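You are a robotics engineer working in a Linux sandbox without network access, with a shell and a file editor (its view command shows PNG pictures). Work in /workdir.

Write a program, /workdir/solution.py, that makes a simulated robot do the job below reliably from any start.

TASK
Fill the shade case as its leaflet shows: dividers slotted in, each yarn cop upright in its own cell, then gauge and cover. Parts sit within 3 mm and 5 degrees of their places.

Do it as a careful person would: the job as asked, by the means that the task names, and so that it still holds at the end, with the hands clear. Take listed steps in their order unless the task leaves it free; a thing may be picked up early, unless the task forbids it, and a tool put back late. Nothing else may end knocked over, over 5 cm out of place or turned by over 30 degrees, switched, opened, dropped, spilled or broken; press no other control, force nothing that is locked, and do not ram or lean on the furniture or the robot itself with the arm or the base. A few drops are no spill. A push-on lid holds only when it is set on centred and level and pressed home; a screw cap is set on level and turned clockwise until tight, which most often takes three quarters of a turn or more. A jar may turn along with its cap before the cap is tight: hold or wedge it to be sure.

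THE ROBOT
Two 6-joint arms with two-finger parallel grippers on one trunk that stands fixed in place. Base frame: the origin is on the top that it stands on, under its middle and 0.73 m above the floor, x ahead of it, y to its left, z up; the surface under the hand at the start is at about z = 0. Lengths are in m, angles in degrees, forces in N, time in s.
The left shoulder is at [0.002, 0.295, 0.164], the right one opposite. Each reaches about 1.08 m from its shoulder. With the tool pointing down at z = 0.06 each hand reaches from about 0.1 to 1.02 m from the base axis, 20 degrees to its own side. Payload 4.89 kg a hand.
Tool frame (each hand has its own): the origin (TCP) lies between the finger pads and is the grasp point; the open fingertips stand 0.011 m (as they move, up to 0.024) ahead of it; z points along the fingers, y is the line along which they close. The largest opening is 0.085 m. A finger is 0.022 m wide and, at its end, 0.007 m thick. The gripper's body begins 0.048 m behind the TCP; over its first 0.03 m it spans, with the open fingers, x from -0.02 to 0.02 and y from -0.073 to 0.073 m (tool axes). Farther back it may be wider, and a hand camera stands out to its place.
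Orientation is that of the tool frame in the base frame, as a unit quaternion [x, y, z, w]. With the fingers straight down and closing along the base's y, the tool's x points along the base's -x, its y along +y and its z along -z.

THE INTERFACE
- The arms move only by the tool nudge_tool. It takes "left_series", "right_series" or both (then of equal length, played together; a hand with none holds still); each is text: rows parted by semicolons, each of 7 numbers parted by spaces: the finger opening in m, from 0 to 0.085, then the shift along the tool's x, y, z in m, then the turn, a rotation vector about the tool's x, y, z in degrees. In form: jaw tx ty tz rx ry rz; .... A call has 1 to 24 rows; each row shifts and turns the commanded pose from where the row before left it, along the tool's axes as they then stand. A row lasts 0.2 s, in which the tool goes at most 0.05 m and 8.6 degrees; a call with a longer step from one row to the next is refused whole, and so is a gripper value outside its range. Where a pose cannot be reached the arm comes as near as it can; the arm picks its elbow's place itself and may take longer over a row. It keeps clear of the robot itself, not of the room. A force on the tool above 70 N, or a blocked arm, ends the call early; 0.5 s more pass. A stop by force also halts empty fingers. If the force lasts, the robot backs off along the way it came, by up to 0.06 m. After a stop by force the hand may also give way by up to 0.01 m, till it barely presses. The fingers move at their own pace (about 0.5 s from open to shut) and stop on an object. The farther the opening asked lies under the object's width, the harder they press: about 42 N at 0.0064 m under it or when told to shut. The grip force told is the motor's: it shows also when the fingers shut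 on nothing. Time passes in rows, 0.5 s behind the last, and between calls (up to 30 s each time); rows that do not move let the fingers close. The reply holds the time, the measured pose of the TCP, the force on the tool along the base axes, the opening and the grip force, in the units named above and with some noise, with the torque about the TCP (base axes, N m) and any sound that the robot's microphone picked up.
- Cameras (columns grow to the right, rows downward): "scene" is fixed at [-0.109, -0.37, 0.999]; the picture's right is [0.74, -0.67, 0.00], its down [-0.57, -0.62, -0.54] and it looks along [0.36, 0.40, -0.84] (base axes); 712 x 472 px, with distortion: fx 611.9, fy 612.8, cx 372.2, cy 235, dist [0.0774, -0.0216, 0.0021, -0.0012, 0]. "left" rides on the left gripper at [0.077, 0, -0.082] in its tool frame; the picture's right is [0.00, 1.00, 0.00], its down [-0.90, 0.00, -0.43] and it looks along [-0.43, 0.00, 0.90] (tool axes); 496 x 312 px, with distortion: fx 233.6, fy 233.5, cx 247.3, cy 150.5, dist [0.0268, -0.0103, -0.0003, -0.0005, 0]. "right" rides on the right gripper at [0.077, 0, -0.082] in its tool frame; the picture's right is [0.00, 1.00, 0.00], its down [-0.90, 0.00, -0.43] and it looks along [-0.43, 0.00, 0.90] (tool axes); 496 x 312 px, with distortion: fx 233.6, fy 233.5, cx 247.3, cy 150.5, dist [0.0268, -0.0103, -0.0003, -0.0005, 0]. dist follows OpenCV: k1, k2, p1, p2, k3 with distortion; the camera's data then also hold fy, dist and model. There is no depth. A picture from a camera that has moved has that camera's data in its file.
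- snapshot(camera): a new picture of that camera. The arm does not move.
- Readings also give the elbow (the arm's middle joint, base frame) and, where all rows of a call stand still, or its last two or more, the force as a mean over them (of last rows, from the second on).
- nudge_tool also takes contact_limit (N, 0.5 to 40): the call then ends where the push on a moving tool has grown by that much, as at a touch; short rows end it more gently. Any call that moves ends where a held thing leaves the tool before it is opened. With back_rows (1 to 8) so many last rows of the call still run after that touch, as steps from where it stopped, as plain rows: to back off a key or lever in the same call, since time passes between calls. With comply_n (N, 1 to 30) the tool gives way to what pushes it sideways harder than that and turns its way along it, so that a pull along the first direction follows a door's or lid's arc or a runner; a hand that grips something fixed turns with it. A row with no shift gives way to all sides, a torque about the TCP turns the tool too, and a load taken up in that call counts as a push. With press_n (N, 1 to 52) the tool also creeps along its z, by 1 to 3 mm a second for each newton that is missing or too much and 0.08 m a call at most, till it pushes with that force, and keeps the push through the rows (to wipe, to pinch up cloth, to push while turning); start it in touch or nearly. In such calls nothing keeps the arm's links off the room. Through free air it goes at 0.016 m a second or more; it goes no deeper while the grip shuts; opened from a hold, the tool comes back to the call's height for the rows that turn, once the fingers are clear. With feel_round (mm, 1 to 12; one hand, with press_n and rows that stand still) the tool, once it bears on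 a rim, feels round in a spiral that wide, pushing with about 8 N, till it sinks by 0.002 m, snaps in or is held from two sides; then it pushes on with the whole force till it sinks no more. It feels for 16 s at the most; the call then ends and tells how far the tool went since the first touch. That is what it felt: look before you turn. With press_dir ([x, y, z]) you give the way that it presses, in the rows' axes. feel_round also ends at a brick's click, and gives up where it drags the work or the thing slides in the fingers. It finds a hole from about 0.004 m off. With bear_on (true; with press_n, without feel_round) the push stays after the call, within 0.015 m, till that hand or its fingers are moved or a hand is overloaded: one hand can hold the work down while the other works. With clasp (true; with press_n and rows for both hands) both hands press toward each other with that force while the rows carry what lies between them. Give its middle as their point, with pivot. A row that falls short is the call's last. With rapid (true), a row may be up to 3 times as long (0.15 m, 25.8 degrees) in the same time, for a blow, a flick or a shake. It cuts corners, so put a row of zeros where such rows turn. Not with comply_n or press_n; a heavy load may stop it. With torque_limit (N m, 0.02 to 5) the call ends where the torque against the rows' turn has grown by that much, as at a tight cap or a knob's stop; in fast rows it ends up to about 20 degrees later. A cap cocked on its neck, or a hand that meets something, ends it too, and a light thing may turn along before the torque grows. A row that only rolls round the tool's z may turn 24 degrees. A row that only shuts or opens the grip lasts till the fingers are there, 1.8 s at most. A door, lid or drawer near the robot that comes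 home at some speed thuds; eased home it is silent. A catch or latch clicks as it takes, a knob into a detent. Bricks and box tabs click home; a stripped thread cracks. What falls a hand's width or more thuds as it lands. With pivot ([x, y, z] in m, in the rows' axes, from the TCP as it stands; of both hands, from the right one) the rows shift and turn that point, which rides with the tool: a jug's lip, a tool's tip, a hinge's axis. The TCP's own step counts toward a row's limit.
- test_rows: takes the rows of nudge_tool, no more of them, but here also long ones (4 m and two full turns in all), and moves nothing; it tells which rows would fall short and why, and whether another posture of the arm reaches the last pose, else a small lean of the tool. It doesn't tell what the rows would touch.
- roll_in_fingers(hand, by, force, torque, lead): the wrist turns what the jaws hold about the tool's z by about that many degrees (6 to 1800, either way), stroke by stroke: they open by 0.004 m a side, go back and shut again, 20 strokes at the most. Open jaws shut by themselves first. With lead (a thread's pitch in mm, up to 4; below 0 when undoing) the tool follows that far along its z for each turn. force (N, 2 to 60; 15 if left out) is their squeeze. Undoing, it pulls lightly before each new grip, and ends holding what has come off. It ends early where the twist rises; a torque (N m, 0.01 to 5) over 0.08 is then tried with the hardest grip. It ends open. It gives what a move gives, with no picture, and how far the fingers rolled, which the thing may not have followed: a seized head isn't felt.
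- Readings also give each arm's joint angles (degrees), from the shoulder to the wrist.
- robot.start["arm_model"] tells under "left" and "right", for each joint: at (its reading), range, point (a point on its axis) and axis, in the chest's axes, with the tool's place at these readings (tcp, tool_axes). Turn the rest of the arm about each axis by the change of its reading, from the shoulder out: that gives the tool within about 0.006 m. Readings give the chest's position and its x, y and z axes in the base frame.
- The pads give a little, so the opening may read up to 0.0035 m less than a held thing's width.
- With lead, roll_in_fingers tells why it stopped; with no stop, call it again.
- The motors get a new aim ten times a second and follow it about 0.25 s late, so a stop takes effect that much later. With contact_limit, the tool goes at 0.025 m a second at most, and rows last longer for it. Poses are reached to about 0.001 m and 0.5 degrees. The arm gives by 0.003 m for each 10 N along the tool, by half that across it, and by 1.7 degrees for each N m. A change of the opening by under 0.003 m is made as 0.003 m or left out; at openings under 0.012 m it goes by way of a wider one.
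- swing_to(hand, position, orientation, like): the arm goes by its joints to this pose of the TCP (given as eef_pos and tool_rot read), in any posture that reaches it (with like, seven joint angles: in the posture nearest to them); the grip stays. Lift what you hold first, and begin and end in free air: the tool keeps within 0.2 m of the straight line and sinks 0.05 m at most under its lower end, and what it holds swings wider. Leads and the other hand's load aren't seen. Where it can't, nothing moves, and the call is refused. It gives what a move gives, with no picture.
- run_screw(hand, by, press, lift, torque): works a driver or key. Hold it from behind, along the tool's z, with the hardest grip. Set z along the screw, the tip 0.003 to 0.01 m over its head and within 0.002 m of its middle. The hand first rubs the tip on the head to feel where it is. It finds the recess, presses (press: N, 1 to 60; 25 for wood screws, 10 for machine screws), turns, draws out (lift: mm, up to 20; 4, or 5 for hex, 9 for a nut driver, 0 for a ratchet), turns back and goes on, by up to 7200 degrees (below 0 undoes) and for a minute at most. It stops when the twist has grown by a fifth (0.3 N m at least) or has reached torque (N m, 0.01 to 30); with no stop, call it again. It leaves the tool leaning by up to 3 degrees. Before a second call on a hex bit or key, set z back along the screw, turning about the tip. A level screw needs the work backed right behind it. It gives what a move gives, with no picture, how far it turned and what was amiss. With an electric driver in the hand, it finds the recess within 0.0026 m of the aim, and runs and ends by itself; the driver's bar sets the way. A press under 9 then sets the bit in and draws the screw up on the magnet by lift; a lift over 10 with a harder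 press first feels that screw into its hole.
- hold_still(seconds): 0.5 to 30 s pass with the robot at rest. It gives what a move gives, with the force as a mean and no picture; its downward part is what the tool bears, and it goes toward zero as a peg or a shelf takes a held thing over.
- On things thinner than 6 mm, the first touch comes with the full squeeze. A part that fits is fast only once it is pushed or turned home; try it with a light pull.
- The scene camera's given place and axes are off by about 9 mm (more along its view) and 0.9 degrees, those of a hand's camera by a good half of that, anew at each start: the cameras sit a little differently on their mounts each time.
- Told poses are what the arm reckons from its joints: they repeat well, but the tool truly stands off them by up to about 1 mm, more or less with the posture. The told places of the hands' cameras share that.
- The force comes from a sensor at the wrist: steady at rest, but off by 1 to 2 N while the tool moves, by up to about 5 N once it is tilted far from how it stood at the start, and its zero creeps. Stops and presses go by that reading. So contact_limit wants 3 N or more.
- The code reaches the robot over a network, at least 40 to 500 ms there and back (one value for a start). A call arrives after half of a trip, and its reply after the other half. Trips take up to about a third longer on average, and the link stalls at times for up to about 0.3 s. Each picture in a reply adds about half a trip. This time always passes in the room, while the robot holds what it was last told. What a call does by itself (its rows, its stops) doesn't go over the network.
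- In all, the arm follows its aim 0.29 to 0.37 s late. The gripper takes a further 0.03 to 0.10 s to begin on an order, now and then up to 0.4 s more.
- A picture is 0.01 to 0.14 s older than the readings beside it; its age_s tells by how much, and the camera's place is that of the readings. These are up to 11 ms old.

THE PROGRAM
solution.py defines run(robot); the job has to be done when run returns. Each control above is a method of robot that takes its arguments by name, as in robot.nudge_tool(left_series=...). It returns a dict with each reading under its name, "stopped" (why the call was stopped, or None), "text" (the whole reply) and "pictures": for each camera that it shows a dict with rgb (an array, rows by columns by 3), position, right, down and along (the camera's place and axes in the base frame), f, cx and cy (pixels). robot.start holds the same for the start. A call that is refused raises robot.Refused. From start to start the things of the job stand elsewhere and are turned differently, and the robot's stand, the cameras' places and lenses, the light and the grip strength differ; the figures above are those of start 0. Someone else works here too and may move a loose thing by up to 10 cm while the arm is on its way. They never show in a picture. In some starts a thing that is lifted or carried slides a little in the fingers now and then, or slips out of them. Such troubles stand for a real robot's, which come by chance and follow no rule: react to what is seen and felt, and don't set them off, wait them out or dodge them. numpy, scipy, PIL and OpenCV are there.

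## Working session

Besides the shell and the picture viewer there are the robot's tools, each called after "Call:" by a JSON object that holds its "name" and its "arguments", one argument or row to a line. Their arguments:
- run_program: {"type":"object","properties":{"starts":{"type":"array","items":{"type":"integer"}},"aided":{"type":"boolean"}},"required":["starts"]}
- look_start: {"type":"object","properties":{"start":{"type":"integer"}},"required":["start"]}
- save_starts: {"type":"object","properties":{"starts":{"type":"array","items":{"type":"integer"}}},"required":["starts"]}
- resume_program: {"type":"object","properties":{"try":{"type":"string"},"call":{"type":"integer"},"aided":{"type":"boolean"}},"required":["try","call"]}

Start 0 reads:
clock: 0.0
left_eef_pos: [0.5598, 0.0417, 0.3464]
left_tool_rot: [-0.003, 1.0, 0.003, 0.002]
left_wrist_force: [0.0, 0.0, 0.0]
left_wrist_torque: [0.0, 0.0, 0.0]
left_width: 0.0853
left_finger_force: 0.1
left_joint angles: [24.9, 16.5, 0.0, 71.0, 87.6, 90.3, 25.2]
left_elbow: [0.1661, 0.3632, 0.5719]
right_eef_pos: [0.4411, -0.3469, 0.2633]
right_tool_rot: [0.0, 1.0, 0.0, 0.0]
right_wrist_force: [0.0, 0.0, 0.0]
right_wrist_torque: [0.0, 0.0, 0.0]
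right_width: 0.0853
right_finger_force: 0.1
right_joint angles: [-9.4, -16.8, 0.0, 116.4, 99.7, 90.0, -9.3]
right_elbow: [-0.0601, -0.3929, 0.5712]
chest position: [0.0001, 0.0001, 0.1639]
chest axes: [[1.0, 0.0, 0.0], [0.0, 1.0, 0.0], [0.0, 0.0, 1.0]]
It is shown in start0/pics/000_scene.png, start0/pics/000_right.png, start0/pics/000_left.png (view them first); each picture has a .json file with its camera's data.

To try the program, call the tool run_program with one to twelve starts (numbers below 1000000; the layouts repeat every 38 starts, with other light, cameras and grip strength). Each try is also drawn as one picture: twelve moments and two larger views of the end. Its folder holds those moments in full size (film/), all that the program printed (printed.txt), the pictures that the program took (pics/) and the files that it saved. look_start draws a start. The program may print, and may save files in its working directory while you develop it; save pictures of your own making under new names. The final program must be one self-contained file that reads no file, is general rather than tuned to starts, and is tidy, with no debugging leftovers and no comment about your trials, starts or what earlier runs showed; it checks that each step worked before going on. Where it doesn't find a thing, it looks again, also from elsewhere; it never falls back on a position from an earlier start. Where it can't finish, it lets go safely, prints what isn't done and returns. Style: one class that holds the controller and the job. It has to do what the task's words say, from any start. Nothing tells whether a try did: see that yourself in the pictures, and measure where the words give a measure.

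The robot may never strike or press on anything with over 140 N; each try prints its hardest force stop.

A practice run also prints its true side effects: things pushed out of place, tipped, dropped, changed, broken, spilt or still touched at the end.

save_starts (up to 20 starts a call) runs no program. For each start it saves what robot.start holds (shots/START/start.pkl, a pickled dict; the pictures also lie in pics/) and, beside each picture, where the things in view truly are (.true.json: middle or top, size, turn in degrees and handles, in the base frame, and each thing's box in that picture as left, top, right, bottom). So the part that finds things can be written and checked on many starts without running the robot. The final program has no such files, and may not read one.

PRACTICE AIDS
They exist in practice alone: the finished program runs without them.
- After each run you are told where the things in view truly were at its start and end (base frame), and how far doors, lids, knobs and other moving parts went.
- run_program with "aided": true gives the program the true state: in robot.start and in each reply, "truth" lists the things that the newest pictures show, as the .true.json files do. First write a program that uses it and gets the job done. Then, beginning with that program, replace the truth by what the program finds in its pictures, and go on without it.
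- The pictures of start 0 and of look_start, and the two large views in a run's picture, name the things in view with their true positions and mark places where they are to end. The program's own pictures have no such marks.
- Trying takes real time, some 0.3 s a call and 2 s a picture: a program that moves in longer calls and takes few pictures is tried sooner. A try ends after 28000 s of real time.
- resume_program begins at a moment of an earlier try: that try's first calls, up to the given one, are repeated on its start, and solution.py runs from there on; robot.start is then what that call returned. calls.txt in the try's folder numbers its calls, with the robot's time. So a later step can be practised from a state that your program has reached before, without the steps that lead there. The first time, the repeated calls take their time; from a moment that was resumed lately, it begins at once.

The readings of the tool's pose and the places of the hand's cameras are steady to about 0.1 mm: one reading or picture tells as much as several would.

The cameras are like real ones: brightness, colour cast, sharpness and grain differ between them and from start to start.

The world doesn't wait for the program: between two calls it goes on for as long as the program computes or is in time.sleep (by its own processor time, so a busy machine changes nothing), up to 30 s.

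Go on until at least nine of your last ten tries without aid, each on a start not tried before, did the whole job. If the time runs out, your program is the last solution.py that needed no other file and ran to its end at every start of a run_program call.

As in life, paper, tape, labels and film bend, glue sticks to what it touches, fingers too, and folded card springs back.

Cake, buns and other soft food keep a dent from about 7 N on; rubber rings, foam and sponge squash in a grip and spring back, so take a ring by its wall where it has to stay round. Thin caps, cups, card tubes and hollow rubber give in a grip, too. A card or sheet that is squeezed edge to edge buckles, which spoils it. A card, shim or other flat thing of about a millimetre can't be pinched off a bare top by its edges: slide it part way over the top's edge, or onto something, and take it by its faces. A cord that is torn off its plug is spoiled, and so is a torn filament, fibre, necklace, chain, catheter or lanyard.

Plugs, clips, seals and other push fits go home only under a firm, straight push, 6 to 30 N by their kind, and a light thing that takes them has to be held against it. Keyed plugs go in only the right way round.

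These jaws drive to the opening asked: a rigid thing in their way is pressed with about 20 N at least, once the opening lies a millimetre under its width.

```bash
cd /workdir; ls -laR . | head -50; cat start0/pics/*.json; nproc; free -g; python3 -c "import numpy, scipy, cv2, PIL; print(numpy.__version__, scipy.__version__, cv2.__version__, PIL.__version__)"; python3 --version
```

```text
.:
total 16
drwxr-xr-x  4 agent agent 4096 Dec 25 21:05 .
drwxr-xr-x 22 root  root  4096 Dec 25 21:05 ..
drwxr-xr-x  2 agent agent 4096 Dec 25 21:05 pics
drwxr-xr-x  3 agent agent 4096 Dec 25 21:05 start0

./pics:
total 8
drwxr-xr-x 2 agent agent 4096 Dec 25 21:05 .
drwxr-xr-x 4 agent agent 4096 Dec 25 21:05 ..

./start0:
total 12
drwxr-xr-x 3 agent agent 4096 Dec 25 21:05 .
drwxr-xr-x 4 agent agent 4096 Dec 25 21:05 ..
drwxr-xr-x 2 agent agent 4096 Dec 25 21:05 pics

./start0/pics:
total 1016
drwxr-xr-x 2 agent agent   4096 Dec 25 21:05 .
drwxr-xr-x 3 agent agent   4096 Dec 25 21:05 ..
-rw-r--r-- 1 agent agent    274 Jan  1  1970 000_left.json
-rw-r--r-- 1 agent agent 242561 Jan  1  1970 000_left.png
-rw-r--r-- 1 agent agent    277 Jan  1  1970 000_right.json
-rw-r--r-- 1 agent agent 203751 Jan  1  1970 000_right.png
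-rw-r--r-- 1 agent agent    273 Jan  1  1970 000_scene.json
-rw-r--r-- 1 agent agent 565808 Jan  1  1970 000_scene.png
{"position": [0.4834, 0.0409, 0.4282], "right": [-0.0054, 1.0, 0.0044], "down": [0.9014, 0.003, 0.4329], "along": [0.4329, 0.0063, -0.9014], "f": 233.6, "cx": 247.3, "cy": 150.5, "fy": 233.5, "dist": [0.0268, -0.0103, -0.0003, -0.0005, 0], "model": "radial", "age_s": 0.022}{"position": [0.3646, -0.3469, 0.3447], "right": [-0.0006, 1.0, -0.0003], "down": [0.9025, 0.0006, 0.4306], "along": [0.4306, -0.0001, -0.9025], "f": 233.6, "cx": 247.3, "cy": 150.5, "fy": 233.5, "dist": [0.0268, -0.0103, -0.0003, -0.0005, 0], "model": "radial", "age_s": 0.02}{"position": [-0.109, -0.37, 0.999], "right": [0.738, -0.6748, 0.0], "down": [-0.5684, -0.6216, -0.539], "along": [0.3638, 0.3978, -0.8423], "f": 611.9, "cx": 372.2, "cy": 235.0, "fy": 612.8, "dist": [0.0774, -0.0216, 0.0021, -0.0012, 0], "model": "radial", "age_s": 0.098}2
               total        used        free      shared  buff/cache   available
Mem:               3           0           3           0           0           3
Swap:              0           0           0
2.3.5 1.16.1 4.12.0 12.3.0
Python 3.13.15
```

View /workdir/start0/pics/000_scene.png

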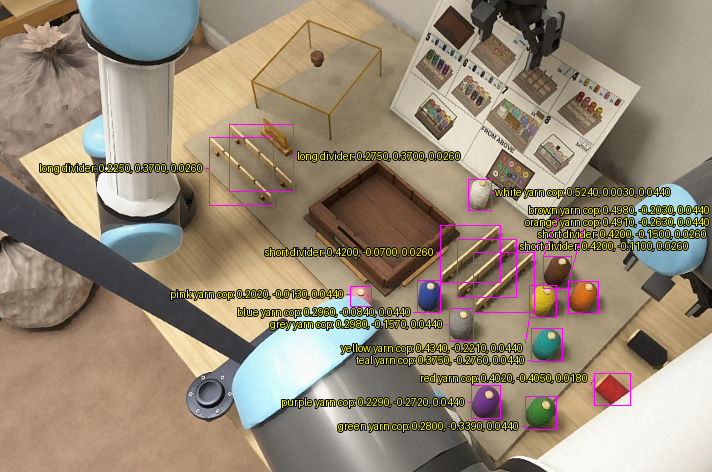

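View /workdir/start0/pics/000_right.png

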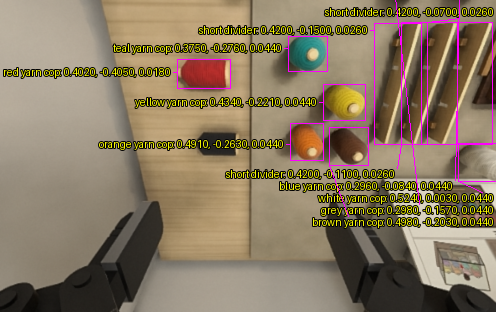

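View /workdir/start0/pics/000_left.png

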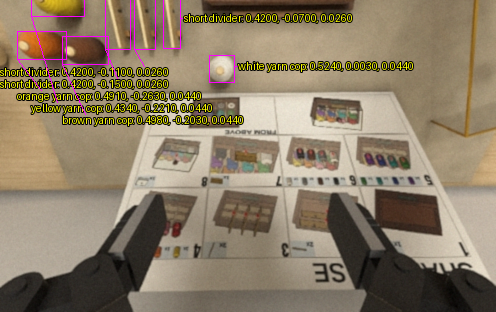

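Call:
{"name": "save_starts", "arguments": {
  "starts": [0,1,2,3,4,5,6,7,8,9,10,11,12,13,14,15,16,17,18,19]
}}

```text
shots/0: start.pkl, pics/000_scene.true.json, pics/000_right.true.json, pics/000_left.true.json
shots/1: start.pkl, pics/000_scene.true.json, pics/000_right.true.json, pics/000_left.true.json
shots/2: start.pkl, pics/000_scene.true.json, pics/000_right.true.json, pics/000_left.true.json
shots/3: start.pkl, pics/000_scene.true.json, pics/000_right.true.json, pics/000_left.true.json
shots/4: start.pkl, pics/000_scene.true.json, pics/000_right.true.json, pics/000_left.true.json
shots/5: start.pkl, pics/000_scene.true.json, pics/000_right.true.json, pics/000_left.true.json
shots/6: start.pkl, pics/000_scene.true.json, pics/000_right.true.json, pics/000_left.true.json
shots/7: start.pkl, pics/000_scene.true.json, pics/000_right.true.json, pics/000_left.true.json
shots/8: start.pkl, pics/000_scene.true.json, pics/000_right.true.json, pics/000_left.true.json
shots/9: start.pkl, pics/000_scene.true.json, pics/000_right.true.json, pics/000_left.true.json
shots/10: start.pkl, pics/000_scene.true.json, pics/000_right.true.json, pics/000_left.true.json
shots/11: start.pkl, pics/000_scene.true.json, pics/000_right.true.json, pics/000_left.true.json
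shots/12: start.pkl, pics/000_scene.true.json, pics/000_right.true.json, pics/000_left.true.json
shots/13: start.pkl, pics/000_scene.true.json, pics/000_right.true.json, pics/000_left.true.json
shots/14: start.pkl, pics/000_scene.true.json, pics/000_right.true.json, pics/000_left.true.json
shots/15: start.pkl, pics/000_scene.true.json, pics/000_right.true.json, pics/000_left.true.json
shots/16: start.pkl, pics/000_scene.true.json, pics/000_right.true.json, pics/000_left.true.json
shots/17: start.pkl, pics/000_scene.true.json, pics/000_right.true.json, pics/000_left.true.json
shots/18: start.pkl, pics/000_scene.true.json, pics/000_right.true.json, pics/000_left.true.json
shots/19: start.pkl, pics/000_scene.true.json, pics/000_right.true.json, pics/000_left.true.json
```

Call:
{"name": "look_start", "arguments": {
  "start": 1
}}

```text
clock: 0.0
left_eef_pos: [0.5585, 0.0538, 0.2982]
left_tool_rot: [0.0, 1.0, 0.0, 0.0]
left_wrist_force: [0.0, 0.0, 0.0]
left_wrist_torque: [0.0, 0.0, 0.0]
left_width: 0.0853
left_finger_force: 0.1
left_joint angles: [23.8, 15.4, 0.0, 79.5, 95.0, 90.0, 23.8]
left_elbow: [0.1611, 0.3681, 0.5741]
right_eef_pos: [0.3785, -0.4136, 0.2653]
right_tool_rot: [-0.001, 1.0, 0.0, 0.001]
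right_wrist_force: [0.0, 0.0, 0.0]
right_wrist_torque: [0.0, 0.0, 0.0]
right_width: 0.0853
right_finger_force: 0.1
right_joint angles: [-23.7, -28.3, 0.0, 122.9, 94.6, 90.0, -23.8]
right_elbow: [-0.1219, -0.3319, 0.538]
chest position: [0.0001, -0.0, 0.1641]
chest axes: [[1.0, 0.0, 0.0], [0.0, 1.0, 0.0], [0.0, 0.0, 1.0]]
pictures: runs/002_start1/pics/000_scene.png, runs/002_start1/pics/000_right.png, runs/002_start1/pics/000_left.png
```

Call:
{"name": "save_starts", "arguments": {
  "starts": [20,21,22,23,24,25,26,27,28,29,30,31,32,33,34,35,36,37]
}}

```text
shots/20: start.pkl, pics/000_scene.true.json, pics/000_right.true.json, pics/000_left.true.json
shots/21: start.pkl, pics/000_scene.true.json, pics/000_right.true.json, pics/000_left.true.json
shots/22: start.pkl, pics/000_scene.true.json, pics/000_right.true.json, pics/000_left.true.json
shots/23: start.pkl, pics/000_scene.true.json, pics/000_right.true.json, pics/000_left.true.json
shots/24: start.pkl, pics/000_scene.true.json, pics/000_right.true.json, pics/000_left.true.json
shots/25: start.pkl, pics/000_scene.true.json, pics/000_right.true.json, pics/000_left.true.json
shots/26: start.pkl, pics/000_scene.true.json, pics/000_right.true.json, pics/000_left.true.json
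shots/27: start.pkl, pics/000_scene.true.json, pics/000_right.true.json, pics/000_left.true.json
shots/28: start.pkl, pics/000_scene.true.json, pics/000_right.true.json, pics/000_left.true.json
shots/29: start.pkl, pics/000_scene.true.json, pics/000_right.true.json, pics/000_left.true.json
shots/30: start.pkl, pics/000_scene.true.json, pics/000_right.true.json, pics/000_left.true.json
shots/31: start.pkl, pics/000_scene.true.json, pics/000_right.true.json, pics/000_left.true.json
shots/32: start.pkl, pics/000_scene.true.json, pics/000_right.true.json, pics/000_left.true.json
shots/33: start.pkl, pics/000_scene.true.json, pics/000_right.true.json, pics/000_left.true.json
shots/34: start.pkl, pics/000_scene.true.json, pics/000_right.true.json, pics/000_left.true.json
shots/35: start.pkl, pics/000_scene.true.json, pics/000_right.true.json, pics/000_left.true.json
shots/36: start.pkl, pics/000_scene.true.json, pics/000_right.true.json, pics/000_left.true.json
shots/37: start.pkl, pics/000_scene.true.json, pics/000_right.true.json, pics/000_left.true.json
```

```bash
cd /workdir; ls -R shots/0; cat shots/0/pics/000_scene.true.json; python3 -c "
import pickle
d=pickle.load(open('shots/0/start.pkl','rb'))
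for k,v in d.items():
    if k=='pictures':
        for c,p in v.items(): print(c,{a:(b if a!='rgb' else b.shape) for a,b in p.items()})
    else: print(k,repr(v))
"
```

```text
shots/0:
pics
start.pkl

shots/0/pics:
000_left.json
000_left.png
000_left.true.json
000_right.json
000_right.png
000_right.true.json
000_scene.json
000_scene.png
000_scene.true.json
{"time_s": 0.0, "things": [{"name": "long divider", "centre": [0.225, 0.37, 0.026], "size": [0.201, 0.004, 0.03], "yaw": -90.0, "tilt": 0, "foot_top_z": [0.011, 0.041], "box": [209, 137, 273, 205]}, {"name": "long divider", "centre": [0.275, 0.37, 0.026], "size": [0.201, 0.004, 0.03], "yaw": -90.0, "tilt": 0, "foot_top_z": [0.011, 0.041], "box": [229, 124, 293, 191]}, {"name": "short divider", "centre": [0.42, -0.07, 0.026], "size": [0.151, 0.004, 0.03], "yaw": 0.0, "tilt": 0, "foot_top_z": [0.011, 0.041], "box": [440, 225, 500, 282]}, {"name": "short divider", "centre": [0.42, -0.11, 0.026], "size": [0.151, 0.004, 0.03], "yaw": 0.0, "tilt": 0, "foot_top_z": [0.011, 0.041], "box": [457, 239, 516, 297]}, {"name": "short divider", "centre": [0.42, -0.15, 0.026], "size": [0.151, 0.004, 0.03], "yaw": 0.0, "tilt": 0, "foot_top_z": [0.011, 0.041], "box": [473, 252, 534, 312]}, {"name": "red yarn cop", "centre": [0.402, -0.405, 0.018], "size": [0.036, 0.036, 0.069], "yaw": -1.0, "tilt": 90, "foot_top_z": [-0.007, 0.043], "box": [594, 373, 630, 405]}, {"name": "pink yarn cop", "centre": [0.202, -0.013, 0.044], "size": [0.036, 0.036, 0.069], "yaw": 88.0, "tilt": 0, "foot_top_z": [0.009, 0.078], "box": [350, 286, 371, 306]}, {"name": "orange yarn cop", "centre": [0.491, -0.263, 0.044], "size": [0.036, 0.036, 0.069], "yaw": -149.0, "tilt": 0, "foot_top_z": [0.009, 0.078], "box": [568, 281, 598, 313]}, {"name": "yellow yarn cop",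 "centre": [0.434, -0.221, 0.044], "size": [0.036, 0.036, 0.069], "yaw": -90.0, "tilt": 0, "foot_top_z": [0.009, 0.078], "box": [529, 285, 556, 317]}, {"name": "green yarn cop", "centre": [0.28, -0.339, 0.044], "size": [0.036, 0.036, 0.069], "yaw": 48.0, "tilt": 0, "foot_top_z": [0.009, 0.078], "box": [525, 396, 556, 429]}, {"name": "teal yarn cop", "centre": [0.375, -0.276, 0.044], "size": [0.036, 0.036, 0.069], "yaw": -100.0, "tilt": 0, "foot_top_z": [0.009, 0.078], "box": [531, 328, 562, 361]}, {"name": "blue yarn cop", "centre": [0.296, -0.084, 0.044], "size": [0.036, 0.036, 0.069], "yaw": 159.0, "tilt": 0, "foot_top_z": [0.009, 0.078], "box": [417, 280, 440, 312]}, {"name": "purple yarn cop", "centre": [0.229, -0.272, 0.044], "size": [0.036, 0.036, 0.069], "yaw": 177.0, "tilt": 0, "foot_top_z": [0.009, 0.078], "box": [471, 385, 500, 418]}, {"name": "white yarn cop", "centre": [0.524, 0.003, 0.044], "size": [0.036, 0.036, 0.069], "yaw": 31.0, "tilt": 0, "foot_top_z": [0.009, 0.078], "box": [468, 179, 491, 210]}, {"name": "grey yarn cop", "centre": [0.298, -0.157, 0.044], "size": [0.036, 0.036, 0.069], "yaw": -118.0, "tilt": 0, "foot_top_z": [0.009, 0.078], "box": [449, 308, 473, 341]}, {"name": "brown yarn cop", "centre": [0.498, -0.203, 0.044], "size": [0.036, 0.036, 0.069], "yaw": -12.0, "tilt": 0, "foot_top_z": [0.009, 0.078], "box": [543, 256, 571, 288]}]}stopped None
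text 'clock: 0.0\nleft_eef_pos: [0.5598, 0.0417, 0.3464]\nleft_tool_rot: [-0.003, 1.0, 0.003, 0.002]\nleft_wrist_force: [0.0, 0.0, 0.0]\nleft_wrist_torque: [0.0, 0.0, 0.0]\nleft_width: 0.0853\nleft_finger_force: 0.1\nleft_joint angles: [24.9, 16.5, 0.0, 71.0, 87.6, 90.3, 25.2]\nleft_elbow: [0.1661, 0.3632, 0.5719]\nright_eef_pos: [0.4411, -0.3469, 0.2633]\nright_tool_rot: [0.0, 1.0, 0.0, 0.0]\nright_wrist_force: [0.0, 0.0, 0.0]\nright_wrist_torque: [0.0, 0.0, 0.0]\nright_width: 0.0853\nright_finger_force: 0.1\nright_joint angles: [-9.4, -16.8, 0.0, 116.4, 99.7, 90.0, -9.3]\nright_elbow: [-0.0601, -0.3929, 0.5712]\nchest position: [0.0001, 0.0001, 0.1639]\nchest axes: [[1.0, 0.0, 0.0], [0.0, 1.0, 0.0], [0.0, 0.0, 1.0]]'
clock 0.0
left_eef_pos [0.5598, 0.0417, 0.3464]
left_tool_rot [-0.003, 1.0, 0.003, 0.002]
left_wrist_force [0.0, 0.0, 0.0]
left_wrist_torque [0.0, 0.0, 0.0]
left_width 0.0853
left_finger_force 0.1
left_joint angles [24.9, 16.5, 0.0, 71.0, 87.6, 90.3, 25.2]
left_elbow [0.1661, 0.3632, 0.5719]
right_eef_pos [0.4411, -0.3469, 0.2633]
right_tool_rot [0.0, 1.0, 0.0, 0.0]
right_wrist_force [0.0, 0.0, 0.0]
right_wrist_torque [0.0, 0.0, 0.0]
right_width 0.0853
right_finger_force 0.1
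right_joint angles [-9.4, -16.8, 0.0, 116.4, 99.7, 90.0, -9.3]
right_elbow [-0.0601, -0.3929, 0.5712]
chest position [0.0001, 0.0001, 0.1639]
chest axes [[1.0, 0.0, 0.0], [0.0, 1.0, 0.0], [0.0, 0.0, 1.0]]
scene {'position': array([-0.109, -0.37 ,  0.999]), 'right': array([ 0.738 , -0.6748,  0.    ]), 'down': array([-0.5684, -0.6216, -0.539 ]), 'along': array([ 0.3638,  0.3978, -0.8423]), 'f': 611.9, 'cx': 372.2, 'cy': 235.0, 'fy': 612.8, 'dist': array([ 0.0774, -0.0216,  0.0021, -0.0012,  0.    ]), 'model': 'radial', 'age_s': 0.098, 'rgb': (472, 712, 3)}
right {'position': array([ 0.3646, -0.3469,  0.3447]), 'right': array([-6.e-04,  1.e+00, -3.e-04]), 'down': array([9.025e-01, 6.000e-04, 4.306e-01]), 'along': array([ 4.306e-01, -1.000e-04, -9.025e-01]), 'f': 233.6, 'cx': 247.3, 'cy': 150.5, 'fy': 233.5, 'dist': array([ 0.0268, -0.0103, -0.0003, -0.0005,  0.    ]), 'model': 'radial', 'age_s': 0.02, 'rgb': (312, 496, 3)}
left {'position': array([0.4834, 0.0409, 0.4282]), 'right': array([-0.0054,  1.    ,  0.0044]), 'down': array([0.9014, 0.003 , 0.4329]), 'along': array([ 0.4329,  0.0063, -0.9014]), 'f': 233.6, 'cx': 247.3, 'cy': 150.5, 'fy': 233.5, 'dist': array([ 0.0268, -0.0103, -0.0003, -0.0005,  0.    ]), 'model': 'radial', 'age_s': 0.022, 'rgb': (312, 496, 3)}
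arm_model {'left': {'at': [24.91, 16.49, 0.0, 71.03, 87.56, 90.34, 25.17], 'range': [[-170.0, 170.0], [-95.0, 112.0], [0.0, 0.0], [2.0, 164.0], [-66.0, 273.0], [-170.0, 170.0], [-175.0, 175.0]], 'point': [[0.06, 0.42, 0.0], [0.0019, 0.2948, 0.0], [0.0019, 0.2948, 0.0], [0.1665, 0.3628, 0.4076], [0.5216, 0.1979, 0.4245], [0.4681, 0.0827, 0.4245], [0.5592, 0.0411, 0.3246]], 'axis': [[0.0, 0.0, -1.0], [0.4213, 0.9069, 0.0], [0.0, 0.0, 0.0], [0.4213, 0.9069, 0.0], [-0.4213, -0.9069, 0.0], [0.9069, -0.4213, 0.0008], [-0.0033, -0.0051, 1.0]], 'slides': [False, False, False, False, False, False, False], 'tcp': [0.5596, 0.0418, 0.1826], 'tool_axes': [[-1.0, -0.0044, -0.0033], [-0.0044, 1.0, 0.0051], [0.0033, 0.0051, -1.0]]}, 'right': {'at': [-9.36, -16.77, 0.0, 116.4, 99.65, 89.98, -9.34], 'range': [[-170.0, 170.0], [-95.0, 112.0], [0.0, 0.0], [2.0, 164.0], [-66.0, 273.0], [-170.0, 170.0], [-175.0, 175.0]], 'point': [[0.06, -0.42, 0.0], [0.0825, -0.2838, 0.0], [0.0825, -0.2838, 0.0], [-0.0598, -0.3931, 0.407], [0.3215, -0.456, 0.3414], [0.3422, -0.3307, 0.3414], [0.4409, -0.347, 0.2414]], 'axis': [[0.0, 0.0, 1.0], [0.1627, 0.9867, 0.0], [0.0, 0.0, 0.0], [0.1627, 0.9867, 0.0], [-0.1627, -0.9867, 0.0], [-0.9867, 0.1627, -0.0004], [0.0004, 0.0003, -1.0]], 'slides': [False, False, False, False, False, False, False], 'tcp': [0.4409, -0.3469, 0.0994], 'tool_axes': [[-1.0, 0.0003, -0.0004], [0.0003, 1.0, 0.0003], [0.0004, 0.0003, -1.0]]}}
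```

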